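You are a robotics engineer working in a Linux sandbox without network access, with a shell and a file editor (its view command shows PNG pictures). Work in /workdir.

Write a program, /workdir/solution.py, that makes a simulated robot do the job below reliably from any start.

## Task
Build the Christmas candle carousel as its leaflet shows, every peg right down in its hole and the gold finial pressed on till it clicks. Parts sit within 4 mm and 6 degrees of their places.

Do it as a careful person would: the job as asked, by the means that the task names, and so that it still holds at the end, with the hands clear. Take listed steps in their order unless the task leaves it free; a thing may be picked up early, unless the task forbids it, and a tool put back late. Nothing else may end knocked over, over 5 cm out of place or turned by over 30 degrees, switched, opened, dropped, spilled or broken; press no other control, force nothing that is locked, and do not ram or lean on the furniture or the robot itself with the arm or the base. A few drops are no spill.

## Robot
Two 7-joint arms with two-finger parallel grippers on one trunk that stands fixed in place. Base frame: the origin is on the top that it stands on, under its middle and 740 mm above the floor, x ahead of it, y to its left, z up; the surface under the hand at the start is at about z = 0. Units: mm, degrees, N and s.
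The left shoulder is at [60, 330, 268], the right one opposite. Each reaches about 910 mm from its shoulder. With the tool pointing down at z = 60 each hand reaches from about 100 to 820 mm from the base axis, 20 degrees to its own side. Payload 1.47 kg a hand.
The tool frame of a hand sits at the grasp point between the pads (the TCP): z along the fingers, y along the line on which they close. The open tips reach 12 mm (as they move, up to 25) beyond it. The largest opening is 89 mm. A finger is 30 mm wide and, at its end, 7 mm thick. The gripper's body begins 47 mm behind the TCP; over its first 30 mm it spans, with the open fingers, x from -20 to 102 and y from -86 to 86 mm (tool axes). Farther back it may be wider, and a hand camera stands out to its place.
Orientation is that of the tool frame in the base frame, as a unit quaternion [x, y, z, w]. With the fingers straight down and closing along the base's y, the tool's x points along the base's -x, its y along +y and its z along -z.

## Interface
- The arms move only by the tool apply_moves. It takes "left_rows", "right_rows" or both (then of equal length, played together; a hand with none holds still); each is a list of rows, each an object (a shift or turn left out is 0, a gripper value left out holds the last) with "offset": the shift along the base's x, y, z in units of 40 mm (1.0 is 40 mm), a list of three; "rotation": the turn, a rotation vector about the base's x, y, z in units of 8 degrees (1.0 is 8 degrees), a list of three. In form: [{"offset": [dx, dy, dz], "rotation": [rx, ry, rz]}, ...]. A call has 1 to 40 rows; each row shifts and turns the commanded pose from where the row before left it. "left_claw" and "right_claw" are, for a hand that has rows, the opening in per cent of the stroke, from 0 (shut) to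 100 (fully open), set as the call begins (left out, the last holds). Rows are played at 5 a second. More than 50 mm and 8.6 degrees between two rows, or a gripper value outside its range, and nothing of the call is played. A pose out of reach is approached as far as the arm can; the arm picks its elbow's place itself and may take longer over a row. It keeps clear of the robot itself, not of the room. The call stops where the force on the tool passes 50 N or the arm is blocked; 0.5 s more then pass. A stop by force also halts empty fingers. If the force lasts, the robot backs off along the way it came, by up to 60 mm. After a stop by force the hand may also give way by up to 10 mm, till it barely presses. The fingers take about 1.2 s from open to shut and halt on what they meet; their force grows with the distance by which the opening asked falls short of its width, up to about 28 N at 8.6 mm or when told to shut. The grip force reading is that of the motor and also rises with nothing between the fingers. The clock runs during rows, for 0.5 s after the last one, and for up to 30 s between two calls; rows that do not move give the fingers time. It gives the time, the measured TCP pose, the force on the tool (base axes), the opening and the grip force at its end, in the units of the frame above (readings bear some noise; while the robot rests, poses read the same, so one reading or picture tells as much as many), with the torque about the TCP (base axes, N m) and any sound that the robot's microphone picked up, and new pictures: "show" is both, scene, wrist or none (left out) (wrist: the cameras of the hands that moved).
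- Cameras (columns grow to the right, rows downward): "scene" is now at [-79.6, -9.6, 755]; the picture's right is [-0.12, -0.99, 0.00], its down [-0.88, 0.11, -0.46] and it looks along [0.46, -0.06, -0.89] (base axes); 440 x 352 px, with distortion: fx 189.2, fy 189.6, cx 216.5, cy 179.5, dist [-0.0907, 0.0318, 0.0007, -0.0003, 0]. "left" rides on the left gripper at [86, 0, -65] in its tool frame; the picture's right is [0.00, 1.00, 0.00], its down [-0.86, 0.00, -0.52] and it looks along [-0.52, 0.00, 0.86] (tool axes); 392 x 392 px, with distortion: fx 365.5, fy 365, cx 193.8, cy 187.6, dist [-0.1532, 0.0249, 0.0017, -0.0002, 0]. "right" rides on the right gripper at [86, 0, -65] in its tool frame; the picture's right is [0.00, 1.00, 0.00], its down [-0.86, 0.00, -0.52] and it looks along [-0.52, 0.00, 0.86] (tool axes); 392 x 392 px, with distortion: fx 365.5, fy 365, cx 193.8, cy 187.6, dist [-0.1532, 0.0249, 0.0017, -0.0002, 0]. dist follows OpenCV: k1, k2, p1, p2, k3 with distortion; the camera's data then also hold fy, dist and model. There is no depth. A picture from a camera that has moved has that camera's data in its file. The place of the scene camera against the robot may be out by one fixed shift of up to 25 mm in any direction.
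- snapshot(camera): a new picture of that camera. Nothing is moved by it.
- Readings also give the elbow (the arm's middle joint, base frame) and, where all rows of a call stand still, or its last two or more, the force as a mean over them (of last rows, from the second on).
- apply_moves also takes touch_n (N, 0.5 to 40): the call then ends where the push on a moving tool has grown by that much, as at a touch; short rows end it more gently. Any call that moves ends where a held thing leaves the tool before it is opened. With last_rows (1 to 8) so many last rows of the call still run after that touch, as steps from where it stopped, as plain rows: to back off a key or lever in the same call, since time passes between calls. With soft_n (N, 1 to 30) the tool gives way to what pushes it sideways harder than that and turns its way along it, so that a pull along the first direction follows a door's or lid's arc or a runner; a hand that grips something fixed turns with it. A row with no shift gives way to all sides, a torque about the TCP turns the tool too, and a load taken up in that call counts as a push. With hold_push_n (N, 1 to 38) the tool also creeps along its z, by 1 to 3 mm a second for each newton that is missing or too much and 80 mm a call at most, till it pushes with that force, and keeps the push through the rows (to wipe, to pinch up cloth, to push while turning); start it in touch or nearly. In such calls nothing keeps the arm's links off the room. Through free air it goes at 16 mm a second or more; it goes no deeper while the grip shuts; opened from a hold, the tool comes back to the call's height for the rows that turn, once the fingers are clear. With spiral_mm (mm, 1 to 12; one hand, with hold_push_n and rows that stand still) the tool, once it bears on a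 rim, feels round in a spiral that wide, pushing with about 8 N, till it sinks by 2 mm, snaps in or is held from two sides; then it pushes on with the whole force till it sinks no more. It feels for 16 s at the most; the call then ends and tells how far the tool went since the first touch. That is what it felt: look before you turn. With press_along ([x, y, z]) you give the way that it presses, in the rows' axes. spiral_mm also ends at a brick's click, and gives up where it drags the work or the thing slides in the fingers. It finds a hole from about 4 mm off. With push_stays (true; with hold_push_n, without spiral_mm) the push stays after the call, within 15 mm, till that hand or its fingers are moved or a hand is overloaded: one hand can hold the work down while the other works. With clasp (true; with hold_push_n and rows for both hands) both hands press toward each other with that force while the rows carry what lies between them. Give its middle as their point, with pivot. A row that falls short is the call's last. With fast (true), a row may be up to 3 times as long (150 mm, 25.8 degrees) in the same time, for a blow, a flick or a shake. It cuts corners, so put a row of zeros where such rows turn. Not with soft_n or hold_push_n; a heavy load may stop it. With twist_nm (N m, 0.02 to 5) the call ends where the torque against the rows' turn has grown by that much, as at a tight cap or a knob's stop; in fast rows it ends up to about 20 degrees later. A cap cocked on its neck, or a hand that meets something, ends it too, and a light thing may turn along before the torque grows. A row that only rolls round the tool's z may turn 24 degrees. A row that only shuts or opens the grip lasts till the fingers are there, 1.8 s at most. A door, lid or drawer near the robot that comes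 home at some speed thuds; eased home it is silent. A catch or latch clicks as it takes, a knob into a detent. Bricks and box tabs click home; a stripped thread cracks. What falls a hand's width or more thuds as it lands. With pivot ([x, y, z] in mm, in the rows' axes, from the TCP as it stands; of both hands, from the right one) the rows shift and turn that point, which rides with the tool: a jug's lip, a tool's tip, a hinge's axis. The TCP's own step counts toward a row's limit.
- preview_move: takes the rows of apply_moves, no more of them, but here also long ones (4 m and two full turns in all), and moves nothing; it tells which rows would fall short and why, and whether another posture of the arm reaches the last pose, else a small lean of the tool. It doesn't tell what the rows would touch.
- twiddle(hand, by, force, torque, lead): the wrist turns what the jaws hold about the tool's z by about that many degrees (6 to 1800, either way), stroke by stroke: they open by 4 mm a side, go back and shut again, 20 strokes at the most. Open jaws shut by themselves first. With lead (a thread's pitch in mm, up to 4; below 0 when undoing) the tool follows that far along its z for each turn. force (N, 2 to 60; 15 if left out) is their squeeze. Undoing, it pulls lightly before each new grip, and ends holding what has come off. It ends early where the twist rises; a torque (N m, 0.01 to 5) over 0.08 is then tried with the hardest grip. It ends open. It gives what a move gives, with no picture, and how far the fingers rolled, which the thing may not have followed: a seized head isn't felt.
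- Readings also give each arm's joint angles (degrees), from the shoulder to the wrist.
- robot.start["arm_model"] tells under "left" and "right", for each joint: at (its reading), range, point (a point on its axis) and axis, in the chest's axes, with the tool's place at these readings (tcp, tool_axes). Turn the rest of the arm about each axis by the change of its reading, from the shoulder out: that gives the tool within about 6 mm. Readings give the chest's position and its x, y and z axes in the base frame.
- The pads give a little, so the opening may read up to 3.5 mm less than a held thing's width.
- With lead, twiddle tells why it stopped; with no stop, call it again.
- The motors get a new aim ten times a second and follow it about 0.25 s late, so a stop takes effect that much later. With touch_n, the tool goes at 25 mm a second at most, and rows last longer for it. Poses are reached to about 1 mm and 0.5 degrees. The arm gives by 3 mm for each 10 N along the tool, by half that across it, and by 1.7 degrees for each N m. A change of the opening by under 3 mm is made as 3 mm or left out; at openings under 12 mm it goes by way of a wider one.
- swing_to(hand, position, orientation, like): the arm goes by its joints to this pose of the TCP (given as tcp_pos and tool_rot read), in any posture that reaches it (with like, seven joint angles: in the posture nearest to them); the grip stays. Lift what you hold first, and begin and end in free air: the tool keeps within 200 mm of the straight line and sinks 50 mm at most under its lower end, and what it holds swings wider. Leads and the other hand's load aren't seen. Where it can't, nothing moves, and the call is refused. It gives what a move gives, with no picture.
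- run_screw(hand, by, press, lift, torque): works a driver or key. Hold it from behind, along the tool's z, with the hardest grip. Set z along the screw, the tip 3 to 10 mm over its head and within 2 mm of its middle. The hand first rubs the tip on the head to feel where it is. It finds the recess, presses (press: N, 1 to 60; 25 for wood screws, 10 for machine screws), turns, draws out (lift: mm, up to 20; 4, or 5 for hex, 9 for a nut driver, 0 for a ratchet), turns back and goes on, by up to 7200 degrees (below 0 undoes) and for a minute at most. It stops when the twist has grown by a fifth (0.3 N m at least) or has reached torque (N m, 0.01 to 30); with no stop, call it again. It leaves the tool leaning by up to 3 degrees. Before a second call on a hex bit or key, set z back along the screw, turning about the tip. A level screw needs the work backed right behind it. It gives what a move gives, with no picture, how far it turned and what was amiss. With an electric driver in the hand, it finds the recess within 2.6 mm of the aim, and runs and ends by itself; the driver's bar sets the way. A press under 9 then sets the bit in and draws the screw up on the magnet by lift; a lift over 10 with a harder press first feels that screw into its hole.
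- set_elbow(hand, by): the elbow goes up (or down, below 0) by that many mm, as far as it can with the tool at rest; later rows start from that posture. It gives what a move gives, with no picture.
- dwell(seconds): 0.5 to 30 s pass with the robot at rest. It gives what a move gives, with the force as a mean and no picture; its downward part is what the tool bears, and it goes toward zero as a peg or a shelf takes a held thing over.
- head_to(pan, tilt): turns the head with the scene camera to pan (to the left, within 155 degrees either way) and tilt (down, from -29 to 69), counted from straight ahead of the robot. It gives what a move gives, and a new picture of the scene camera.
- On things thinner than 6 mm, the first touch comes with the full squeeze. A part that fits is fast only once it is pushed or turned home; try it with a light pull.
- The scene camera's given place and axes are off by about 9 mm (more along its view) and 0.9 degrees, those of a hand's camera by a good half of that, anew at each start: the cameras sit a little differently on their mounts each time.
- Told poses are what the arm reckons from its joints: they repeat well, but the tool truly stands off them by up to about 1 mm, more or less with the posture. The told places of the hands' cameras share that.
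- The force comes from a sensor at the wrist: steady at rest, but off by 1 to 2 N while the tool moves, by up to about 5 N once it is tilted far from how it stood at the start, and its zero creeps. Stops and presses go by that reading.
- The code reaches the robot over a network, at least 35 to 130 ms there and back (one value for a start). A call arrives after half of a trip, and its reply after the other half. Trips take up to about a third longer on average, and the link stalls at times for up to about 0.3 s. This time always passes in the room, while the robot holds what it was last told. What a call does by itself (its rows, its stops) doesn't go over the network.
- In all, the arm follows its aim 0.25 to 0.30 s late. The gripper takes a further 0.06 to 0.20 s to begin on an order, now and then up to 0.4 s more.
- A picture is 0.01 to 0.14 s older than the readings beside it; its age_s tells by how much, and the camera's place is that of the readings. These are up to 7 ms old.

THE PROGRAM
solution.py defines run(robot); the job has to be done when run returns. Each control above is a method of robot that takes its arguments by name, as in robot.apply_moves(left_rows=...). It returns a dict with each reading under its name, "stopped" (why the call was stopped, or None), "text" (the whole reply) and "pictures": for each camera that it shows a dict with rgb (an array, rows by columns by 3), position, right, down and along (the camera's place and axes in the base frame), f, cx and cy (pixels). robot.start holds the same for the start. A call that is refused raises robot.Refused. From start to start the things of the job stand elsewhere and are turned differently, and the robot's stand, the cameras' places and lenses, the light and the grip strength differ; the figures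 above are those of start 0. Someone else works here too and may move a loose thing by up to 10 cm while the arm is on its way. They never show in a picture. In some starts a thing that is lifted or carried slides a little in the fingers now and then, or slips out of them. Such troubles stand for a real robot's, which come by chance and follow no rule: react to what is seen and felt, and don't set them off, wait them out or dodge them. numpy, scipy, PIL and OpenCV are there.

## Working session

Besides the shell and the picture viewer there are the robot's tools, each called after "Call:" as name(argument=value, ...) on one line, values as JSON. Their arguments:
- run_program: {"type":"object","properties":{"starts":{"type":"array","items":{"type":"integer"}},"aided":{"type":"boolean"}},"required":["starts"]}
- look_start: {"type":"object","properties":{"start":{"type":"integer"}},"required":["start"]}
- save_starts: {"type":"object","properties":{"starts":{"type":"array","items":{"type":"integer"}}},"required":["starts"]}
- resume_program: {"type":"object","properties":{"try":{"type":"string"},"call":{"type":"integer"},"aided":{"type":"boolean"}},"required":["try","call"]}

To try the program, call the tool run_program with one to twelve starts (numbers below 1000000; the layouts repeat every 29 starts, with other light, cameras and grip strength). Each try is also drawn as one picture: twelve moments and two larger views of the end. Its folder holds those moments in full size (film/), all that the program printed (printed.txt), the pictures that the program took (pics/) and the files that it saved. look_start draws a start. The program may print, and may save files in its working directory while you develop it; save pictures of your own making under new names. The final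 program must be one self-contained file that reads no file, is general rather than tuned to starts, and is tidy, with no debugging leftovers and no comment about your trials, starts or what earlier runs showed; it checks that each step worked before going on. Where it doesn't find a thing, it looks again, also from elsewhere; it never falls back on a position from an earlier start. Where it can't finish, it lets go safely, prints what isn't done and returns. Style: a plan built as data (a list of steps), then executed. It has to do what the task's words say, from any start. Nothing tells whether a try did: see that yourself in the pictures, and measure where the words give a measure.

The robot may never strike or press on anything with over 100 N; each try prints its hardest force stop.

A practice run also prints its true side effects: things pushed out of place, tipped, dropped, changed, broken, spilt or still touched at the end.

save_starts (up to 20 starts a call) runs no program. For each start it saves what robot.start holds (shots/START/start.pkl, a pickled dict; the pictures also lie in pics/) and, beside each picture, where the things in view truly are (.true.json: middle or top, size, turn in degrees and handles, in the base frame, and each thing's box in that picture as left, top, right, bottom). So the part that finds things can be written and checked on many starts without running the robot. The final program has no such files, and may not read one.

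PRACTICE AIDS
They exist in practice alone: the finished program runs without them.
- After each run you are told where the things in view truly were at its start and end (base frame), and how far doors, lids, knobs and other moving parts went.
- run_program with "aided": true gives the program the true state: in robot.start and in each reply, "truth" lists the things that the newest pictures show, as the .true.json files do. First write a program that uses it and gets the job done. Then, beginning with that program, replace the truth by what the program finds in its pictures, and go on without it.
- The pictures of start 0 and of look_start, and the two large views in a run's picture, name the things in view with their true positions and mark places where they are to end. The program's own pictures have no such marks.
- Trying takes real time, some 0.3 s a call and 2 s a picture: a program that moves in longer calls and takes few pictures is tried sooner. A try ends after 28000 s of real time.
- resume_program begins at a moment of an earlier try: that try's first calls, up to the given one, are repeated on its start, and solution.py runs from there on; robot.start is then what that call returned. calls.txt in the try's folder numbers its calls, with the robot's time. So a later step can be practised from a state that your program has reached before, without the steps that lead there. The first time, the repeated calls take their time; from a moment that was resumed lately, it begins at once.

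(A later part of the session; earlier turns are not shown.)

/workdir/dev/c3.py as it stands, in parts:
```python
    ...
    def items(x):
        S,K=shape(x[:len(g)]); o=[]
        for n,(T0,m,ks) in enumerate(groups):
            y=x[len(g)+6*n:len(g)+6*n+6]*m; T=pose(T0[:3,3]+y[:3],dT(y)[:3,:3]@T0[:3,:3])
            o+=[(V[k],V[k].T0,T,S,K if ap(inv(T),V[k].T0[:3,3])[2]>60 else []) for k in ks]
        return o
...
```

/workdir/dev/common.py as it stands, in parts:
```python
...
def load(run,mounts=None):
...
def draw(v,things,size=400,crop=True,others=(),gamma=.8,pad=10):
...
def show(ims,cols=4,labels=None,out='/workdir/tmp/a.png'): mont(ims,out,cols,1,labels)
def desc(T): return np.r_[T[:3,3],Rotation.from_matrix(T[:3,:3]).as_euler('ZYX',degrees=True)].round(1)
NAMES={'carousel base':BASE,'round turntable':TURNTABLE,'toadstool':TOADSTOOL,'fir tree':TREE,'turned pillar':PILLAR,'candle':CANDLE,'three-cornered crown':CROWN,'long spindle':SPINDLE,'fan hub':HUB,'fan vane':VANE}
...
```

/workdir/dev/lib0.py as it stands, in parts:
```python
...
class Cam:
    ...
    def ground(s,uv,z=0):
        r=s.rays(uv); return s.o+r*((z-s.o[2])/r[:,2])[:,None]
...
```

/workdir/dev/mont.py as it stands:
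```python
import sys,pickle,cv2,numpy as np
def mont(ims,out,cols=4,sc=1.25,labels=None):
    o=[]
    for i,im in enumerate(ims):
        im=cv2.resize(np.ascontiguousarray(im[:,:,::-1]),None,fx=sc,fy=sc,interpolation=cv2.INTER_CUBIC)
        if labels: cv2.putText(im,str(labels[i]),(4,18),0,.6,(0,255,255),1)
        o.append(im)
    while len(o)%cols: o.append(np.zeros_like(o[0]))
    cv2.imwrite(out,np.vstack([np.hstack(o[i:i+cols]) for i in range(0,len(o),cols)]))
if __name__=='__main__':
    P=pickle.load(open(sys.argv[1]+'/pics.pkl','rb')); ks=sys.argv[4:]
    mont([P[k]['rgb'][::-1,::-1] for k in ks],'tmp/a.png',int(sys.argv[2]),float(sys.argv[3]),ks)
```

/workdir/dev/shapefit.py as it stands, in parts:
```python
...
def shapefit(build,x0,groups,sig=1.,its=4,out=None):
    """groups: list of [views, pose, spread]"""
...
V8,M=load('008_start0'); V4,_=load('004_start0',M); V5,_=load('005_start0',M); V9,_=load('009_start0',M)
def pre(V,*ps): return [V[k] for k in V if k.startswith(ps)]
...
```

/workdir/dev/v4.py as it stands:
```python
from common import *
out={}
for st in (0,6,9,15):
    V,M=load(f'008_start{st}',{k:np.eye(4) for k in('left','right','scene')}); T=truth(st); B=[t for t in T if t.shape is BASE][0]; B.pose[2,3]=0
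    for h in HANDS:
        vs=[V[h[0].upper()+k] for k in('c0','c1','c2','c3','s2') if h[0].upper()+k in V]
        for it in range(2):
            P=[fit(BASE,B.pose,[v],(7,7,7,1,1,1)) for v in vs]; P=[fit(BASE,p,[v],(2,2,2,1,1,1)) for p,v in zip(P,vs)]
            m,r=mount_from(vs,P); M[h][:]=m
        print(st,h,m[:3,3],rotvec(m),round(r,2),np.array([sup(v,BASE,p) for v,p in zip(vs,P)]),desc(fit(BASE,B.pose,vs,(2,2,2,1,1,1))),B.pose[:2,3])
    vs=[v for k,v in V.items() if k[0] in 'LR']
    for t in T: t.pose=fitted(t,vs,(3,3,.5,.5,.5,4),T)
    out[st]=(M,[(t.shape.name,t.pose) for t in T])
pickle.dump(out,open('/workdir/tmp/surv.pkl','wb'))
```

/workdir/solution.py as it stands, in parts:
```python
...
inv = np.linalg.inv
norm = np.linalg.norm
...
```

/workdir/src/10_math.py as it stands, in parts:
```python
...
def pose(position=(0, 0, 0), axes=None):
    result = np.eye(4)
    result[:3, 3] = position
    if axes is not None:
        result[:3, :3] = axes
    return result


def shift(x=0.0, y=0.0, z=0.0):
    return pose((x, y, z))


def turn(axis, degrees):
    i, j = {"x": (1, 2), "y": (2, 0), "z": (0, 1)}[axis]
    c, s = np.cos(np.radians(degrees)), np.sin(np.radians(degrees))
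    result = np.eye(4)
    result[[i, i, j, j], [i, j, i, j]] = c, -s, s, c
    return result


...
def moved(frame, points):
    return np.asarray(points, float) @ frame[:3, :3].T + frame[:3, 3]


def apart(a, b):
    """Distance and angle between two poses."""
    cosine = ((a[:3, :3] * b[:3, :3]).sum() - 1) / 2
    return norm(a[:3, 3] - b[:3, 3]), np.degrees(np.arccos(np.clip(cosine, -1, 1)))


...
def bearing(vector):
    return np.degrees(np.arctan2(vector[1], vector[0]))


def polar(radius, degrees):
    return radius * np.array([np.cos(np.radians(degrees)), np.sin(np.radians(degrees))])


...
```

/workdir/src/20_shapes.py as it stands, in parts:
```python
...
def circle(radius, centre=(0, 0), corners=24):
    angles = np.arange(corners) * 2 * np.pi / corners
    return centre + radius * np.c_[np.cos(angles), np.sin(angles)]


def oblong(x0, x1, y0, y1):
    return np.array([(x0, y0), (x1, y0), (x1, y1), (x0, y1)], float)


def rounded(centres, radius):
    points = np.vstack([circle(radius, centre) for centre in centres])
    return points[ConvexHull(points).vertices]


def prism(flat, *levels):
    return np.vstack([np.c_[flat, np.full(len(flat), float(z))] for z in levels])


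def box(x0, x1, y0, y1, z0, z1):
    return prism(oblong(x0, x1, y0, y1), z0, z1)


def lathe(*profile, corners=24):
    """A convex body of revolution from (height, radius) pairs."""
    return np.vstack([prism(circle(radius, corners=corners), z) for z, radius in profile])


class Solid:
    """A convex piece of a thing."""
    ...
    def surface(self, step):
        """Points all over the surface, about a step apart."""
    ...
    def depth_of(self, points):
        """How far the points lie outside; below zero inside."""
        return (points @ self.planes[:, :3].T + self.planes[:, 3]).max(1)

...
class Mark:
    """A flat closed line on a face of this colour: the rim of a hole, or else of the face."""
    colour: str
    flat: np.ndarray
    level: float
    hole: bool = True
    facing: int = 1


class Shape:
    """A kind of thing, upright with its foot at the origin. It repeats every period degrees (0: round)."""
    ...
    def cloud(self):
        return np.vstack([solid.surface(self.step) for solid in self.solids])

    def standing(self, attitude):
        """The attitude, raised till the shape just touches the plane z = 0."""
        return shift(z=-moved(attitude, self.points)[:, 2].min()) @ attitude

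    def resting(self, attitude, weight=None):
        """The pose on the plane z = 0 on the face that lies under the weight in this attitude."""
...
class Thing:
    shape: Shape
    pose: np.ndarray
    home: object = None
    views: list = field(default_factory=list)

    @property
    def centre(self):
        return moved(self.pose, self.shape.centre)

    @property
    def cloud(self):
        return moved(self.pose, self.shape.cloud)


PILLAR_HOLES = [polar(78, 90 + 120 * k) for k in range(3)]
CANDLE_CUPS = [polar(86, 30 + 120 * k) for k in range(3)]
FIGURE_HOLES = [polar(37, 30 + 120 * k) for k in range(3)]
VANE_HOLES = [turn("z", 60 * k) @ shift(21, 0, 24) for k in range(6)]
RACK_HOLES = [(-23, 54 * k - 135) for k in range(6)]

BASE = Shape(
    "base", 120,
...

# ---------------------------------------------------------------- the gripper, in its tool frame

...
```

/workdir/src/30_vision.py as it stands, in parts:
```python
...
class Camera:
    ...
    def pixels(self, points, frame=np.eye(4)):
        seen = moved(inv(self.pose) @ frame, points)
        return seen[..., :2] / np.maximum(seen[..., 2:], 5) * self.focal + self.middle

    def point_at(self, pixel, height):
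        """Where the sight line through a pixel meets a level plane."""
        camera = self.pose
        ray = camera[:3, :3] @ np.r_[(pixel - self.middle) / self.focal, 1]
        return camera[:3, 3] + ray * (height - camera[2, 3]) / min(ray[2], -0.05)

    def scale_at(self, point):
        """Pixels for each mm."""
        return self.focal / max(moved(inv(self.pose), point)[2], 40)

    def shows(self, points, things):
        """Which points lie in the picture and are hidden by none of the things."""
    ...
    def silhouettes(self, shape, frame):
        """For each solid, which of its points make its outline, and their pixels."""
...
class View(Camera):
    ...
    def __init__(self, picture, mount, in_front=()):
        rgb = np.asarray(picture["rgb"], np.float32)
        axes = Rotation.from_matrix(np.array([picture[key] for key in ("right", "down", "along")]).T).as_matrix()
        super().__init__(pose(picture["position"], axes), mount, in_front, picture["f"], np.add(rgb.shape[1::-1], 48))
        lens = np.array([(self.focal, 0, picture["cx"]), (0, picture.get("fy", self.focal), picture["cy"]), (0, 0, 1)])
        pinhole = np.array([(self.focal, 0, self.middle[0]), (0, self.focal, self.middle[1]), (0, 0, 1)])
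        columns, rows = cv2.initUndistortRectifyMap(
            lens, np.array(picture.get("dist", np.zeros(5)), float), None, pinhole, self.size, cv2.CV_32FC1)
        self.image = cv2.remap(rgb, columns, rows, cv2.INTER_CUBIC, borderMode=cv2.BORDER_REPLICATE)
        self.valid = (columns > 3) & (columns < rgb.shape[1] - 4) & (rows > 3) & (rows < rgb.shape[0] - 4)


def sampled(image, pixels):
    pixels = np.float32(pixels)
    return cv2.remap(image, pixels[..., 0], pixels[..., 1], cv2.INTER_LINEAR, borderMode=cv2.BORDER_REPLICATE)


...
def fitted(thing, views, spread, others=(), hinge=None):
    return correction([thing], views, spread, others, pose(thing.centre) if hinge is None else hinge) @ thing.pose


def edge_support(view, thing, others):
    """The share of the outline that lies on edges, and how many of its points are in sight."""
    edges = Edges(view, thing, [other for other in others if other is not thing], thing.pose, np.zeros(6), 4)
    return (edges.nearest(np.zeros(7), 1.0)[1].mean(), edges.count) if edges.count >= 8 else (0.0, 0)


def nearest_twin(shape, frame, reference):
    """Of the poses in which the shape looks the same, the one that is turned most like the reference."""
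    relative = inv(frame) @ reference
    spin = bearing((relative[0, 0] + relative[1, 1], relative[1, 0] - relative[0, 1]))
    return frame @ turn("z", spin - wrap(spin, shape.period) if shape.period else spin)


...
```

View /workdir/tmp/a.png

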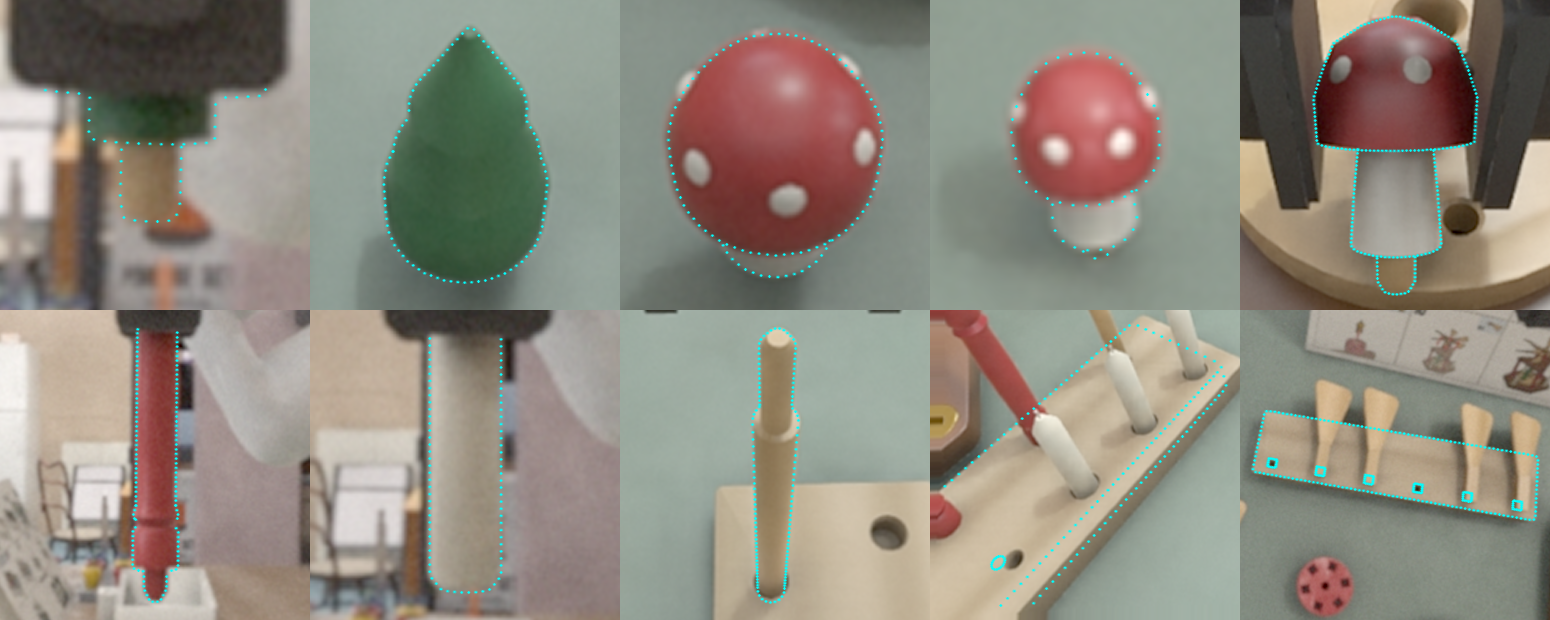

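```bash
cd /workdir/dev && cat > v8.py <<'EOF'
from shapefit import *
ims=[]; Z=lambda a:turn('z',a); mat=(1,1,.3,.3,.3,1)
S8=pre(V8,'Rs','Rc'); L8=pre(V8,'Ls','Lc')
g=[[pre(V4,'rack')+S8+pre(V9,'spin_pre','can2_pre','can0_pre','can0_grip'),shift(356.5,-292.5)@Z(1.4),mat]]
S=shapefit(lambda x:Shape('stand',360,[Solid("pine", prism(rounded(oblong(-x[0], x[0], -x[1], x[1]), 4), 0, x[2]))],[Mark('pine',rounded(oblong(-x[0], x[0], -x[1], x[1]), 4),x[2],hole=False)]+[Mark("pine", circle(x[3], (u, -x[4])), x[2]) for u in (-125, -75, -25)]),[151,46,20,4.6,26],g,sig=3); print(desc(g[0][1]), moved(inv(g[0][1]),[(251.3,-269.7,0),(321,-267.4,0),(390.9,-265.7,0),(460.9,-264.1,0),(382.9,-318.6,0),(482.5,-316,0)]))
ims.append(draw(V8['Rs2'],[Thing(S,g[0][1])],390))
v=V8['Ls2']; 
def px(v,u,w): # from flipped montage coords
    p=v.p if hasattr(v,'p') else None
import lib0
P=pickle.load(open('/workdir/runs/008_start0/pics.pkl','rb'))
a=lib0.Cam(P['Ls2']).ground([(391-(802-784),391-139),(391-(1063-784),391-153)],0); print(a, norm(a[0]-a[1]))
L=shift(*a.mean(0))@Z(bearing(a[0]-a[1])-90)
g=[[L8+S8+pre(V9,'fin_hover','tree0_pre'),L,(4,4,.5,.3,.3,1)]]
S=shapefit(lambda x:Shape("leaflet", 360,[Solid("white", np.array([(u, y, z) for u, z in ((0, 0), (x[1], x[2]), (x[3], 0)) for y in (-x[0], x[0])]))]),[212,100,290,195],g,sig=10); print(desc(g[0][1]))
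for v in (V8['Ls2'],V8['Rs2'],V8['Lc3'],V9['fin_hover'],V8['Ls1'],V9['tree0_pre'],V8['scene']): ims.append(draw(v,[Thing(S,g[0][1])],390,crop=False))
show(ims,4)
EOF
time python3 v8.py
```

```text
stand [150.6, 46.0, 20.2, 5.1, 26.0] sd [0.2, 0.0, 0.1, 0.0, 0.1] sup 0.76
[ 356.9 -293.3   -0.     1.4    0.1    0.1] [[-105.01   26.15   -0.11]
 [ -35.28   26.78   -0.04]
 [  34.65   26.8     0.03]
 [ 104.66   26.72    0.1 ]
 [  25.38  -25.89    0.12]
 [ 125.01  -25.68    0.23]]
[[ 528.06  279.84    0.  ]
 [ 499.35 -138.74    0.  ]] 419.5654577060514
leaflet [209.4, 102.4, 289.0, 197.8] sd [0.2, 4.1, 2.6, 6.5] sup 0.71
[508.6  73.9   3.5  -4.    1.2  -0. ]
real	0m2.503s
user	0m3.303s
sys	0m0.476s
```

View /workdir/tmp/a.png

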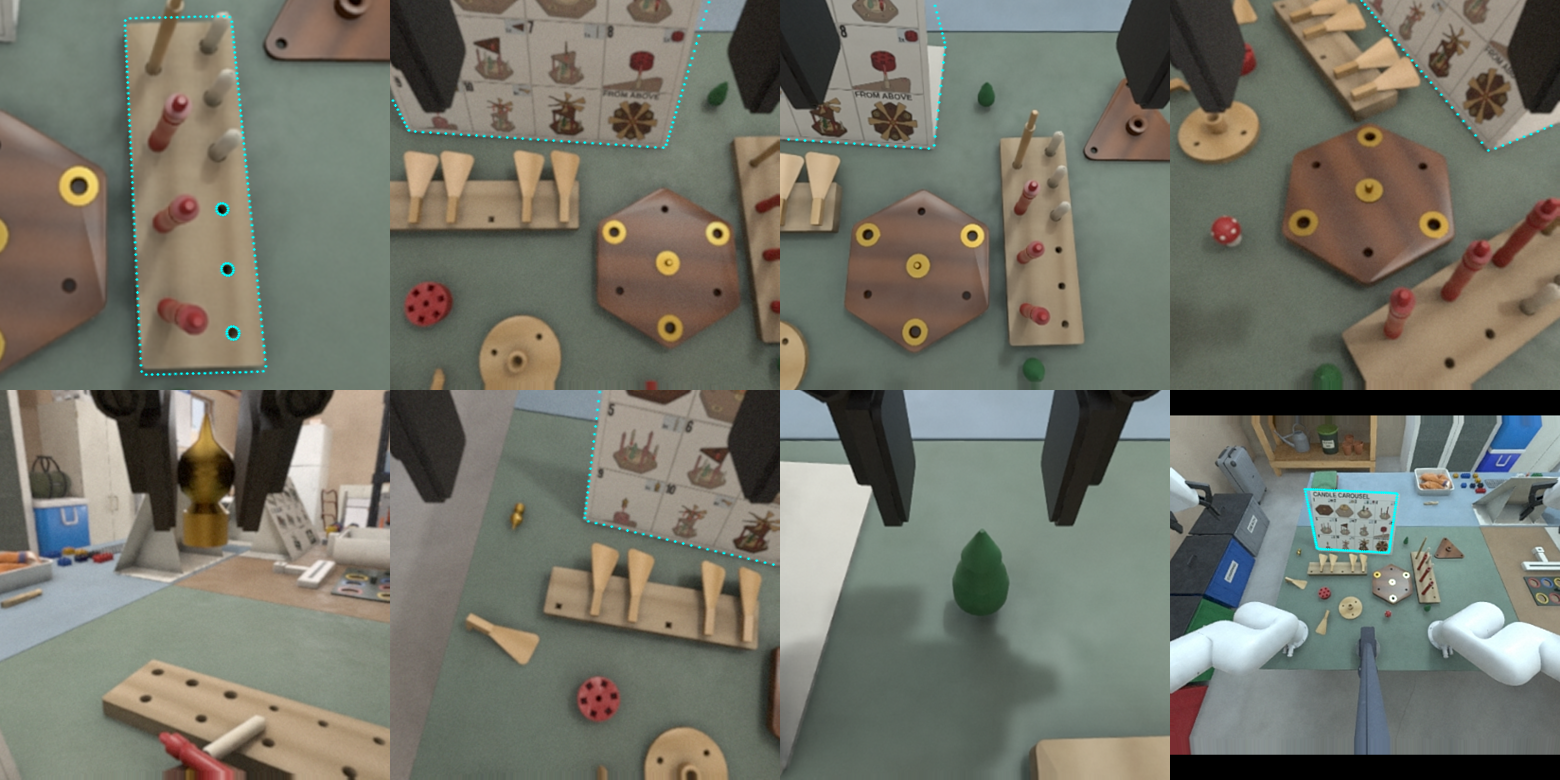

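```bash
cd /workdir && python3 - <<'EOF'
p='/workdir/src/20_shapes.py'; s=open(p).read()
a=s.index('BASE = Shape('); b=s.index('# ---------------------------------------------------------------- the gripper')
s=s[:a]+'''HEXAGON = rounded([polar(98.6, 30 + 60 * k) for k in range(6)], 12.4)
TRIANGLE = rounded(PILLAR_HOLES, 14.7)
BLADE = np.vstack([[(31.5, 7.2), (31.5, -7.2)], rounded([(92, -15.4), (92, 15.4)], 8)])
PEG = Solid("wood", lathe((0, 3), (2, 3.7), (10, 3.7)))


def block(name, top, height, holes):
    marks = [Mark(top, height, hole=False)] + [Mark(hole, height) for hole in holes]
    return Shape(name, 360, [Solid("pine", prism(top, 0, height))], marks, step=6)


BASE = Shape(
    "base", 120,
    [Solid("walnut", prism(HEXAGON, 0, 26)),
     Solid("gold", lathe((26, 16), (30, 16))), Solid("gold", lathe((30, 4.5), (38.5, 4.5), (41, 2.5)))],
    [Mark(HEXAGON, 26, hole=False)] + [Mark(circle(5.7, hole), 26) for hole in PILLAR_HOLES]
    + [Mark(circle(7.9, cup), 26.6) for cup in CANDLE_CUPS]
    + [Mark(circle(16.5, cup, 36), 26.6, hole=False) for cup in CANDLE_CUPS], step=6)
TURNTABLE = Shape(
    "turntable", 120,
    [Solid("wood", lathe((0, 55), (11.7, 55), corners=48)), Solid("wood", lathe((11.7, 13), (34, 13)))],
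    [Mark(circle(55, corners=48), 11.7, hole=False), Mark(circle(13), 34, hole=False), Mark(circle(8.1), 34)]
    + [Mark(circle(4.2, hole), 11.7) for hole in FIGURE_HOLES] + [Mark(circle(6), 0, facing=-1)])
TREE = Shape(
    "fir tree", 0,
    [Solid("green", lathe((15.6, 13.9), (26, 13.8), (34, 8.7))), Solid("green", lathe((34, 11.9), (46.7, 6.3))),
     Solid("green", lathe((46.7, 8.9), (64, 0.6))), Solid("green", lathe((10, 7.7), (15.6, 7.7))), PEG])
TOADSTOOL = Shape(
    "toadstool", 0,
    [Solid("red", lathe((29.7, 14.7), (37, 14.7), (42, 13), (46, 10.5), (48.8, 5.6), (50, 1))),
     Solid("white", lathe((10, 8.9), (29.7, 6.9))), PEG])
PILLAR = Shape(
    "pillar", 0,
    [Solid("red", lathe((32, 7.7), (108, 7.7))),
     Solid("red", lathe((12.8, 8.7), (26.6, 8.7), (30, 6.5))), Solid("red", lathe((30, 6.5), (32, 8.8), (38, 7.5))),
     Solid("red", lathe((111, 6.5), (115.4, 8.7), (128.5, 8.7))), Solid("red", lathe((103, 7.5), (108.7, 8.8), (111, 6.5))),
     Solid("red", lathe((0, 2.1), (4.6, 4.5), (12.8, 4.5))), Solid("red", lathe((128.5, 4.8), (138, 4.8), (143, 1.9)))])
CANDLE = Shape("candle", 0, [Solid("white", lathe((0, 5), (2.5, 7), (72, 7), (80, 1.9)))])
CROWN = Shape(
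    "crown", 120,
    [Solid("walnut", prism(TRIANGLE, 0, 9.8)), Solid("walnut", lathe((9.8, 14.8), (26, 14.8)))],
    [Mark(TRIANGLE, 9.8, hole=False), Mark(circle(14.8), 26, hole=False), Mark(circle(8.7), 26)]
    + [Mark(circle(5.8, hole), 9.8) for hole in PILLAR_HOLES]
    + [Mark(circle(6.5, hole), 0, facing=-1) for hole in PILLAR_HOLES + [(0, 0)]], step=5)
SPINDLE = Shape(
    "spindle", 0,
    [Solid("wood", lathe((0, 3), (4.4, 5.9), (144.3, 5.9))), Solid("wood", lathe((144.3, 3.9), (175, 3.9), (178, 2.2)))])
HUB = Shape(
    "hub", 60, [Solid("red", lathe((0, 28.9), (24, 28.9), corners=36))],
    [Mark(circle(28.9, corners=36), 24, hole=False), Mark(circle(4.6), 24), Mark(circle(5.5), 0, facing=-1)]
    + [Mark(moved(hole, prism(SQUARE, 0))[:, :2], 24) for hole in VANE_HOLES])
FINIAL = Shape(
    "finial", 0,
    [Solid("gold", lathe((16, 4.1), (19, 8.4), (22.5, 10.1), (26, 10.4), (30, 9.2), (33.5, 6.5), (37.5, 2.1))),
     Solid("gold", lathe((0, 8.2), (11, 8.2), (16, 4.1))), Solid("gold", lathe((37.5, 2.1), (46.6, 0.7)))], step=3)
VANE = Shape(
    "vane", 360,
    [Solid("wood", moved(shift(z=9.3) @ turn("x", 28), prism(BLADE, -1.1, 1.1))),
     Solid("wood", box(-6.2, 31.5, -6, 6, 0, 13.2)), Solid("wood", box(-4, 4, -4, 4, -17.5, 0))], step=3)
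STAND = block("stand", rounded(oblong(-147, 147, -42, 42), 4), 20, [circle(5, (x, -26)) for x in (-125, -75, -25)])
RACK = block("vane rack", rounded(oblong(-32, 32, -151, 151), 4), 25.6, [SQUARE + hole for hole in RACK_HOLES])
LEAFLET = Shape(
    "leaflet", 360,
    [Solid("paper", np.array([(x, y, z) for x, z in ((0, 0), (106, 290), (180, 0)) for y in (-210.0, 210.0)]))], step=10)

STORED = {PILLAR: (STAND, [shift(x, 26, 7.2) for x in (-105, -35, 35)]),
          CANDLE: (STAND, [shift(x, -26, 6) for x in (25, 75, 125)]),
          SPINDLE: (STAND, [shift(105, 26, 6)]),
          VANE: (RACK, [shift(*hole, 26) for hole in RACK_HOLES])}


'''+s[b:]
s=s.replace('''RACK_HOLES = [(-23, 54 * k - 135) for k in range(6)]

''','''RACK_HOLES = [(-23, 54 * k - 135) for k in range(6)]
SQUARE = oblong(-4.5, 4.5, -4.5, 4.5)
''').replace('''on a face of this colour: the rim of a hole, or else of the face."""
    colour: str
''','''on a face: the rim of a hole, or else of the face."""
''').replace("polar(37, 30","polar(37.1, 30")
open(p,'w').write(s)
EOF
cd dev && python3 v4.py >/dev/null && cat > v9.py <<'EOF'
from common import *
S=pickle.load(open('/workdir/tmp/surv.pkl','rb')); by={s.name:s for s in NAMES.values()}
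plots=[np.full((500,500,3),255,np.uint8) for _ in range(2)]; data={}
for st,run in ((0,'008'),(6,'008'),(9,'008'),(15,'008'),(0,'004')):
    M,T=S[st]; V,_=load(f'{run}_start{st}',M); T=[Thing(by[n],p) for n,p in T]
    if st==0: T+=[Thing(STAND,shift(356.9,-293.3)@turn('z',1.4)),Thing(RACK,shift(395.4,158.5)@turn('z',.4)),Thing(LEAFLET,shift(507,74)@turn('z',-4)),Thing(FINIAL,pose((527.68,389.61,7.7))@turn('z',179.2)@turn('y',84))]+[Thing(VANE,shift(x,y,26)) for x,y in ((371.3,185.9),(372.2,78.1),(372.7,24.3))]
    ms=[]
    for k,v in V.items():
        if k.startswith(('scene','arm')): continue
        g=np.array([(x,y,0) for x in range(100,600,12) for y in range(-450,500,12)],float)+(0,T[0].pose[1,3],0); g=g[v.shows(g,T)]
        if len(g)<100: continue
        im=cv2.GaussianBlur(v.image,(0,0),1); c=np.log(sampled(im,v.pixels(g)[None])[0]+4); f=lambda c:np.c_[c[:,0]-c[:,1],c[:,1]-c[:,2],c[:,1]]
        m=np.median(f(c),0); data.setdefault('mat',[]).append(f(c)[::10]-m); ms.append(m)
        for t in T:
            sol=t.shape.solids[0]; P=moved(t.pose,sol.surface(t.shape.step*1.5)); P=P[v.shows(P,T)]
            if len(P)<5: continue
            mask=np.zeros(v.valid.shape,np.uint8); cv2.fillConvexPoly(mask,v.silhouettes(t.shape,t.pose)[0][1].round().astype(np.int32),1); mask=cv2.erode(mask,np.ones((5,5)))
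            u=v.pixels(P); u=u[mask[u[:,1].astype(int),u[:,0].astype(int)]>0]
            if len(u): data.setdefault(t.shape.name,[]).append(f(np.log(sampled(im,u[None])[0].clip(0)+4))-m)
    print(st,np.array(ms)[[0,2,4,-5,-3,-1]].round(2).tolist())
for n,d in data.items():
    d=np.vstack(d); print(f'{n:10}',len(d),*[np.percentile(d[:,i],[3,15,50,85,97]) for i in range(3)])
EOF
python3 v9.py
```

```text
Traceback (most recent call last):
  File "/workdir/dev/v9.py", line 18, in <module>
    u=v.pixels(P); u=u[mask[u[:,1].astype(int),u[:,0].astype(int)]>0]
                       ~~~~^^^^^^^^^^^^^^^^^^^^^^^^^^^^^^^^^^^^^^^
IndexError: index 509 is out of bounds for axis 0 with size 440
```

```bash
cd /workdir && sed -i 's/        self.valid = (columns > 3)/        self.valid \&= (columns > 3)/' src/30_vision.py && cd dev && python3 v9.py
```

```text
0 [[-0.09000000357627869, 0.11999999731779099, 4.71999979019165], [-0.07999999821186066, 0.14000000059604645, 4.489999771118164], [-0.07999999821186066, 0.14000000059604645, 4.769999980926514], [-0.14000000059604645, 0.10999999940395355, 4.659999847412109], [-0.12999999523162842, 0.10999999940395355, 4.889999866485596], [-0.12999999523162842, 0.10999999940395355, 4.71999979019165]]
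6 [[-0.14000000059604645, 0.10000000149011612, 4.659999847412109], [-0.11999999731779099, 0.11999999731779099, 4.579999923706055], [-0.10999999940395355, 0.10999999940395355, 4.730000019073486], [-0.11999999731779099, 0.12999999523162842, 4.699999809265137], [-0.11999999731779099, 0.14000000059604645, 4.739999771118164], [-0.10999999940395355, 0.12999999523162842, 4.730000019073486]]
9 [[-0.12999999523162842, 0.09000000357627869, 4.71999979019165], [-0.12999999523162842, 0.09000000357627869, 4.710000038146973], [-0.12999999523162842, 0.09000000357627869, 4.769999980926514], [-0.12999999523162842, 0.11999999731779099, 4.710000038146973], [-0.12999999523162842, 0.11999999731779099, 4.820000171661377], [-0.12999999523162842, 0.11999999731779099, 4.650000095367432]]
15 [[-0.15000000596046448, 0.09000000357627869, 4.840000152587891], [-0.12999999523162842, 0.10999999940395355, 4.71999979019165], [-0.11999999731779099, 0.10000000149011612, 4.869999885559082], [-0.11999999731779099, 0.10000000149011612, 4.579999923706055], [-0.10999999940395355, 0.10000000149011612, 4.78000020980835], [-0.10999999940395355, 0.10000000149011612, 4.679999828338623]]
0 [[-0.07999999821186066, 0.14000000059604645, 4.730000019073486], [-0.07999999821186066, 0.14000000059604645, 4.71999979019165], [-0.07000000029802322, 0.12999999523162842, 4.71999979019165], [-0.12999999523162842, 0.10999999940395355, 4.860000133514404], [-0.12999999523162842, 0.10999999940395355, 4.949999809265137], [-0.14000000059604645, 0.10999999940395355, 4.900000095367432]]
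mat        7022 [-0.03 -0.02  0.    0.19  0.3 ] [-0.04 -0.01 -0.    0.09  0.18] [-0.63 -0.21  0.    0.14  0.32]
base       23139 [0.21 0.29 0.4  0.46 0.51] [-0.05 -0.01  0.07  0.17  0.73] [-1.   -0.48 -0.26  0.06  0.39]
turntable  8278 [0.25 0.28 0.31 0.33 0.36] [0.15 0.2  0.25 0.29 0.33] [-0.35  0.09  0.32  0.41  0.46]
hub        1499 [0.67 0.88 1.11 1.3  1.46] [-0.14 -0.12 -0.09 -0.03  0.05] [-1.76 -1.43 -0.93 -0.57 -0.25]
vane       4252 [0.27 0.29 0.31 0.33 0.36] [0.13 0.15 0.21 0.27 0.32] [-0.    0.36  0.46  0.55  0.6 ]
vane rack  3639 [0.23 0.24 0.26 0.28 0.31] [0.1  0.11 0.13 0.18 0.25] [-0.99 -0.39  0.08  0.3   0.37]
leaflet    2912 [0.1  0.13 0.15 0.32 0.49] [-0.07 -0.05 -0.03  0.09  0.28] [-1.05 -0.33  0.22  0.36  0.55]
finial     74 [0.22 0.31 0.38 0.48 0.53] [0.37 0.71 0.87 1.09 1.19] [-0.68 -0.52 -0.2   0.29  0.57]
fir tree   435 [-0.61 -0.57 -0.49 -0.4  -0.24] [0.21 0.32 0.39 0.43 0.45] [-0.92 -0.81 -0.61 -0.32 -0.2 ]
pillar     2484 [0.61 0.76 1.08 1.3  1.37] [-0.04  0.    0.09  0.14  0.17] [-1.59 -1.47 -1.12 -0.69 -0.4 ]
spindle    1224 [0.27 0.35 0.39 0.42 0.44] [0.19 0.29 0.37 0.44 0.47] [-0.88 -0.65 -0.46 -0.3  -0.12]
stand      5110 [0.21 0.24 0.26 0.29 0.34] [0.09 0.11 0.13 0.15 0.17] [-0.84 -0.15  0.12  0.26  0.35]
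toadstool  735 [0.57 0.84 1.07 1.26 1.38] [-0.13 -0.12 -0.08 -0.03  0.  ] [-1.32 -1.08 -0.72 -0.44 -0.22]
candle     1395 [0.15 0.18 0.22 0.26 0.3 ] [0.   0.03 0.08 0.13 0.16] [-0.61 -0.37 -0.06  0.19  0.42]
crown      3820 [0.22 0.29 0.4  0.48 0.53] [-0.05 -0.02  0.07  0.14  0.2 ] [-0.78 -0.54 -0.32 -0.07  0.12]
```

```bash
cd /workdir && cat > src/35_finding.py <<'EOF'


# ---------------------------------------------------------------- finding things

# Ranges of log(red / green) and log(green / blue), counted from the mat's own.
COLOURS = {"walnut": ((0.2, 0.6), (-0.1, 0.22)), "wood": ((0.21, 0.5), (0.11, 0.55)),
           "pine": ((0.17, 0.38), (0.05, 0.3)), "red": ((0.6, 3.0), (-0.4, 0.4)),
           "gold": ((0.12, 0.8), (0.45, 3.0)), "green": ((-3.0, -0.2), (0.12, 3.0)),
           "white": ((0.08, 0.3), (-0.08, 0.18)), "paper": ((0.07, 0.9), (-0.15, 0.5))}
SURE = 0.5


def chroma(view):
    logs = np.log(np.maximum(cv2.GaussianBlur(view.image, (0, 0), 0.8), 0) + 4)
    return logs[..., :2] - logs[..., 1:]


def mat_tint(view):
    """The commonest greenish colour of the picture."""
    colours = chroma(view)[view.valid]
    counts, reds, blues = np.histogram2d(*colours.T, bins=30, range=((-0.32, -0.02), (0.0, 0.3)))
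    row, column = np.unravel_index(cv2.GaussianBlur(counts, (0, 0), 1).argmax(), counts.shape)
    return np.median(colours[norm(colours - (reds[row], blues[column]), axis=1) < 0.05], axis=0)


@lru_cache(maxsize=48)
def coloured(view, colour):
    """From 0 to 1, how surely each pixel has the colour."""
    low, high = np.array(COLOURS[colour], np.float32).T
    relative = chroma(view) - view.tint
    inside = np.minimum(relative - low, high - relative).min(2)
    return np.float32(np.clip(0.5 + inside / 0.06, 0, 1) * (view.image.max(2) > 25))


def stencil(view, things, grown=0):
    mask = np.zeros(view.valid.shape, np.uint8)
    for thing in things:
        if moved(inv(view.pose), thing.centre)[2] > 30:
            for _, flat in view.silhouettes(thing.shape, thing.pose):
                cv2.fillConvexPoly(mask, flat.round().astype(np.int32), 1)
    return cv2.dilate(mask, np.ones((2 * grown + 1,) * 2)) > 0


def likeness(thing, views, others):
    """From 0 to 1, how well edges and colours in the views bear out that the thing is at its pose."""
    others = [other for other in others if other is not thing]
    body = thing.shape.solids[0]
    core = moved(thing.pose, body.centre + np.vstack([(body.points - body.centre) * share for share in (0.4, 0.75)]))
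    total = weight = 0.0
    for view in views:
        edges, count = edge_support(view, thing, others)
        if count:
            shown = core[view.shows(core, others)]
            colour = sampled(coloured(view, body.colour), view.pixels(shown)[None]).mean() if len(shown) else 0.5
            total, weight = total + count * edges * min(1.0, 0.2 + 1.2 * colour), weight + count
    return total / max(weight, 20)


@lru_cache(maxsize=None)
def rests(shape):
    """The ways in which a shape comes to lie on a level top, with its middle over the origin."""
    if shape is VANE:
        found = [shape.resting(turn("x", roll), (42, 0, 7)) for roll in (-30, -85, 150)] + [shape.standing(np.eye(4))]
    elif shape in (PILLAR, CANDLE, SPINDLE):
        found = [shape.resting(turn("y", 90))]
    elif shape in (TREE, TOADSTOOL, FINIAL):
        found = [np.eye(4), shape.resting(turn("y", 90))]
    else:
        found = [np.eye(4)]
    return [shift(*-moved(rest, shape.centre)[:2]) @ rest for rest in found]


def template(view, shape, frame, zoom, half):
    """A pattern that answers to the shape's edges in one layer and to its colour in the other."""
    middle = view.pixels(shape.centre, frame)
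    mask = np.zeros((4 * half + 2,) * 2, np.uint8)
    for _, flat in view.silhouettes(shape, frame):
        cv2.fillConvexPoly(mask, np.int32(((flat - middle) * zoom + half + 0.25) * 32), 255, shift=4)
    mask = np.float32(cv2.resize(mask, None, fx=0.5, fy=0.5, interpolation=cv2.INTER_AREA)) / 255
    return np.dstack([mask / (np.hypot(*np.gradient(mask)).sum() + 1), 0.5 * mask / (mask.sum() + 1)])


def proposals(view, shape, height, allowed):
    """Resting poses at this height that match the allowed part of the picture, each with its merit."""
    member = coloured(view, shape.colour) * (allowed & view.valid)
    size = shape.radius * view.scale_at(view.point_at(view.middle, height))
    zoom = min(1.0, 24 / size)
    small = cv2.warpAffine(cv2.GaussianBlur(np.dstack([member * view.image.max(2), member]), (0, 0), 0.9 / zoom),
                           np.array([(zoom, 0, 0), (0, zoom, 0)]), np.int32(view.size * zoom))
    down, right = np.gradient(small[..., 0])
    strength = np.hypot(down, right) + 6
    small[..., 0] = -np.gradient(down / strength, axis=0) - np.gradient(right / strength, axis=1)
    spots = np.argwhere(small[..., 1] > 0.5)[:, ::-1]
    cells, found = spots // 64 @ (1, 100), []
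    for cell in np.unique(cells):
        group = spots[cells == cell]
        for rest in rests(shape) if len(group) > 5 else ():
            level = height + moved(rest, shape.centre)[2]
            place = view.point_at(group.mean(0) / zoom, level)
            half = int(min(1.3 * shape.radius * view.scale_at(place) * zoom, 70)) + 2
            low, high = group.min(0), group.max(0) + 2 * half + 1
            window = np.pad(small, ((half, half), (half, half), (0, 0)))[low[1]:high[1], low[0]:high[0]]
            for yaw in np.arange(0, max(shape.period if rest[2, 2] > 0.999 else 360, 1), 10):
                attitude = turn("z", yaw) @ rest
                pattern = template(view, shape, shift(*place[:2], height) @ attitude, zoom, half)
                _, merit, _, at = cv2.minMaxLoc(cv2.matchTemplate(window, pattern, cv2.TM_CCORR))
                found.append((merit, shift(*view.point_at((low + at) / zoom, level)[:2], height) @ attitude))
    return found


def distinct(shape, ranked, count):
    """The best few poses that differ from each other, and no more than four at one place."""
    chosen = []
    for _, frame in sorted(ranked, key=lambda entry: -entry[0]):
        new = Thing(shape, frame)
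        close = [old for old in chosen if norm(old.centre - new.centre) < 0.3 * shape.radius + 10]
        if len(close) < 4 and all(apart(nearest_twin(shape, frame, old.pose), old.pose)[1] > 15 for old in close):
            chosen.append(new)
            if len(chosen) == count:
                break
    return chosen


def overlapping(one, other):
    if norm(one.centre - other.centre) > one.shape.radius + other.shape.radius:
        return False
    points = moved(inv(other.pose), one.cloud[::3])
    depth = np.min([solid.depth_of(points) for solid in other.shape.solids], axis=0)
    return (depth < (6 if one.shape is other.shape else -3)).mean() > 0.35


def search(shape, views, known, count, within, levels=((0, None),)):
    """Up to so many things of a shape that the views show besides the known ones, at places that pass the test.

    Each level is a height and the thing whose top it is.
    """
    ranked = []
    for view, (height, support) in product(views, levels):
        allowed = ~stencil(view, [thing for thing in known if thing is not support] + view.in_front, 2)
        if support:
            allowed &= stencil(view, [support], int(shape.radius * view.scale_at(support.centre)))
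        ranked += [entry for entry in proposals(view, shape, height, allowed)
                   if entry[0] > 0.4 and within(moved(entry[1], shape.centre))]
    candidates = distinct(shape, ranked, 6 + 5 * count)
    for thing in candidates:
        lean = 0.5 if thing.pose[2, 2] > 0.999 and shape is not VANE else 6
        for share in (1.0, 0.4):
            spread = np.r_[[2 + 0.04 * shape.radius] * 2, lean, lean, lean, 5] * share
            thing.pose = fitted(thing, views, spread, known)
    return best_of(candidates, views, known, count)


def best_of(candidates, views, known, count):
    found = []
    for thing in candidates:
        thing.merit = likeness(thing, views, known)
    for thing in sorted(candidates, key=lambda one: -one.merit):
        if len(found) < count and thing.merit > SURE and not any(overlapping(thing, other) for other in known + found):
            found.append(thing)
    return found


def stored(shape, holder, views, known):
    """The things of this shape that stand in their holes in the holder."""
    candidates = [Thing(shape, holder.pose @ hole, holder) for hole in STORED[shape][1]]
    for thing in candidates:
        thing.pose = fitted(thing, views, (1, 1, 0.3, 1, 1, 3), known, thing.pose)
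    return best_of(candidates, views, known, len(candidates))
EOF
sed -i 's/    views: list = field(default_factory=list)/    merit: float = 0.0/' src/20_shapes.py
cat > dev/d1.py <<'EOF'
from common import *
import common
common.SURE=.3
S=pickle.load(open('/workdir/tmp/surv.pkl','rb')); ims=[]
for st in map(int,sys.argv[1:]):
    M,_=S[st]; V,_=load(f'008_start{st}',M); vs=[v for k,v in V.items() if k[0] in 'LR' and k[1]=='s']
    for v in V.values():
        if v.hand!='scene': v.tint=mat_tint(V[v.hand[0].upper()+'s2'])
    known=[]; within=lambda p:True
    def add(f,t0): known.extend(f); print(st,[(t.shape.name,desc(t.pose).round().astype(int).tolist(),round(float(t.merit),2)) for t in f],round(time.time()-t0,1))
    for sh,n in ((BASE,1),(STAND,1),(RACK,1),(LEAFLET,1),(TURNTABLE,1),(CROWN,1),(HUB,1),(TOADSTOOL,1),(TREE,2),(FINIAL,1),(VANE,6)):
        t0=time.time(); n-=sum(t.shape is sh for t in known)
        lv=[(0,None)]+[(26,t) for t in known if t.shape is RACK and sh is VANE]
        f=search(sh,vs,known,n,within,lv); add(f,t0)
        if sh is BASE: by=f[0].pose[1,3]; within=lambda p:-60<p[0]<700 and -620<p[1]-by<620
        for s2,(h,_) in STORED.items():
            if h is sh and f: t0=time.time(); add(stored(s2,f[0],vs,known),t0)
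    ims+=[draw(V[k],known,390,crop=False) for k in('Ls1','Ls3','Rs2','Rs3')]
show(ims,4)
EOF
cd dev && python3 d1.py 0 6
```

```text
0 [('base', [310, -122, 0, 29, 0, 0], 0.76)] 2.8
0 [('stand', [357, -289, -1, -178, 0, 0], 0.48)] 2.5
0 [] 0.2
0 [('candle', [335, -264, 5, -179, -2, 0], 0.33)] 0.2
0 [] 0.1
0 [('vane rack', [395, 159, 0, 0, 0, 0], 0.59)] 2.2
0 [('vane', [372, 240, 26, 0, -1, 0], 0.86), ('vane', [372, 185, 26, 0, -1, 0], 0.85), ('vane', [372, 77, 27, 0, -1, -1], 0.77), ('vane', [372, 24, 27, 0, -1, 0], 0.71)] 0.3
0 [('leaflet', [510, 74, 0, -4, 0, 1], 0.61)] 1.1
0 [('turntable', [182, 82, 0, 48, 0, 0], 0.75)] 1.7
0 [('crown', [529, -456, 0, 30, 0, 0], 0.81)] 1.5
0 [('hub', [254, 213, 0, 49, 0, 0], 0.73)] 0.9
0 [('toadstool', [145, -91, 0, 2, 0, 0], 0.72)] 1.0
0 [('fir tree', [575, -219, 1, 0, 0, 0], 0.81), ('fir tree', [176, -278, 0, -2, 0, 0], 0.8)] 2.1
0 [('finial', [528, 390, 8, -114, 81, 69], 0.43)] 0.8
0 [('vane', [326, 416, 17, -107, 13, -27], 0.87), ('vane', [158, 188, 16, 162, 14, -27], 0.82)] 8.2
6 [('base', [316, -138, 0, 33, 0, 0], 0.84)] 2.7
6 [('stand', [353, -311, -1, 180, 0, 0], 0.55)] 2.2
6 [] 0.3
6 [('candle', [231, -284, 6, 179, -1, -1], 0.36), ('candle', [331, -285, 5, 180, -2, -1], 0.31)] 0.2
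6 [] 0.1
6 [('vane rack', [393, 170, 0, 0, 0, 0], 0.74)] 2.1
6 [('vane', [370, 251, 26, 0, -1, 0], 0.88)] 0.3
6 [('leaflet', [520, 75, 1, 0, 0, 2], 0.72)] 1.2
6 [('turntable', [275, 50, 0, 47, 0, 0], 0.68)] 2.2
6 [('crown', [373, -536, -1, 58, 0, 0], 0.83)] 1.5
6 [('hub', [268, 222, 0, 54, 0, 0], 0.75)] 0.6
6 [('toadstool', [154, -39, 0, -1, 0, 0], 0.82)] 1.1
6 [('fir tree', [157, -282, 0, 0, 0, 0], 0.86), ('fir tree', [560, -256, 0, 1, 0, 0], 0.83)] 2.0
6 [('finial', [258, 289, 4, 84, 78, 36], 0.51)] 1.4
6 [('vane', [486, -97, 20, -103, 13, -28], 0.88), ('vane', [121, 210, 16, -108, 12, -28], 0.86), ('vane', [462, 196, 18, -86, 14, -27], 0.86), ('vane', [365, 413, 8, -67, -10, -79], 0.8), ('vane', [466, 49, 26, 173, -3, -1], 0.79)] 14.0
```

```bash
cd /workdir && python3 - <<'EOF'
p='/workdir/src/35_finding.py'; s=open(p).read()
a=s.index('def stored(')
s=s[:a]+'''def stored(holder, views, known):
    """The things that stand in the holder's holes. They also tell which way round it stands."""
    ways = []
    for way in (holder.pose, holder.pose @ turn("z", 180)):
        holder.pose = way
        holder.pose = fitted(holder, views, (3, 3, 0.3, 0.3, 0.3, 1), known)
        things = [Thing(shape, holder.pose @ hole, holder)
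                  for shape, (kind, holes) in STORED.items() if kind is holder.shape for hole in holes]
        for thing in things:
            thing.pose = fitted(thing, views, (1.5, 1.5, 0.3, 1, 1, 3), known, thing.pose)
        things = best_of(things, views, known, len(things))
        ways.append((len(things) + likeness(holder, views, known + things), holder.pose, things))
    _, holder.pose, things = max(ways, key=lambda way: way[0])
    return things
'''
s=s.replace('"gold": ((0.12, 0.8), (0.45, 3.0))','"gold": ((0.12, 0.8), (0.36, 3.0))')
open(p,'w').write(s)
p='/workdir/dev/d1.py'; s=open(p).read()
s=s.replace('''        for s2,(h,_) in STORED.items():
            if h is sh and f: t0=time.time(); add(stored(s2,f[0],vs,known),t0)''','''        if sh in(STAND,RACK) and f: t0=time.time(); add(stored(f[0],vs,known),t0)''')
s=s.replace("desc(t.pose).round().astype(int).tolist(),","").replace("390,crop","380,crop")
open(p,'w').write(s)
EOF
cd dev && python3 d1.py 9 15 6
```

```text
9 [('base', 0.77)] 2.6
9 [('stand', 0.44)] 2.3
9 [] 0.8
9 [('vane rack', 0.4)] 2.7
9 [] 0.7
9 [('leaflet', 0.41)] 1.2
9 [('turntable', 0.88)] 2.6
9 [('crown', 0.74)] 1.9
9 [('hub', 0.87)] 0.7
9 [('toadstool', 0.63)] 1.1
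9 [('fir tree', 0.9), ('fir tree', 0.67)] 1.9
9 [('finial', 0.64)] 1.0
9 [('vane', 0.96), ('vane', 0.92), ('vane', 0.51), ('vane', 0.49), ('vane', 0.45), ('vane', 0.43)] 16.4
15 [('base', 0.82)] 3.3
15 [('stand', 0.45)] 2.5
15 [] 0.9
15 [('vane rack', 0.3)] 2.7
15 [] 0.5
15 [('leaflet', 0.76)] 1.3
15 [('turntable', 0.85)] 2.7
15 [('crown', 0.83)] 1.7
15 [('hub', 0.78)] 0.6
15 [('toadstool', 0.83)] 1.5
15 [('fir tree', 0.77), ('fir tree', 0.71)] 2.2
15 [('finial', 0.64)] 1.3
15 [('vane', 0.89), ('vane', 0.87), ('vane', 0.45), ('vane', 0.39), ('vane', 0.37), ('vane', 0.37)] 13.7
6 [('base', 0.84)] 2.9
6 [('stand', 0.55)] 2.9
6 [('pillar', 0.86), ('pillar', 0.85), ('pillar', 0.85), ('spindle', 0.81), ('candle', 0.66), ('candle', 0.64), ('candle', 0.63)] 1.3
6 [('vane rack', 0.74)] 2.5
6 [('vane', 0.88)] 0.7
6 [('leaflet', 0.72)] 1.2
6 [('turntable', 0.68)] 2.4
6 [('crown', 0.83)] 1.7
6 [('hub', 0.75)] 0.6
6 [('toadstool', 0.82)] 1.0
6 [('fir tree', 0.86), ('fir tree', 0.83)] 2.1
6 [('finial', 0.51)] 1.4
6 [('vane', 0.88), ('vane', 0.86), ('vane', 0.86), ('vane', 0.8), ('vane', 0.79)] 11.4
```

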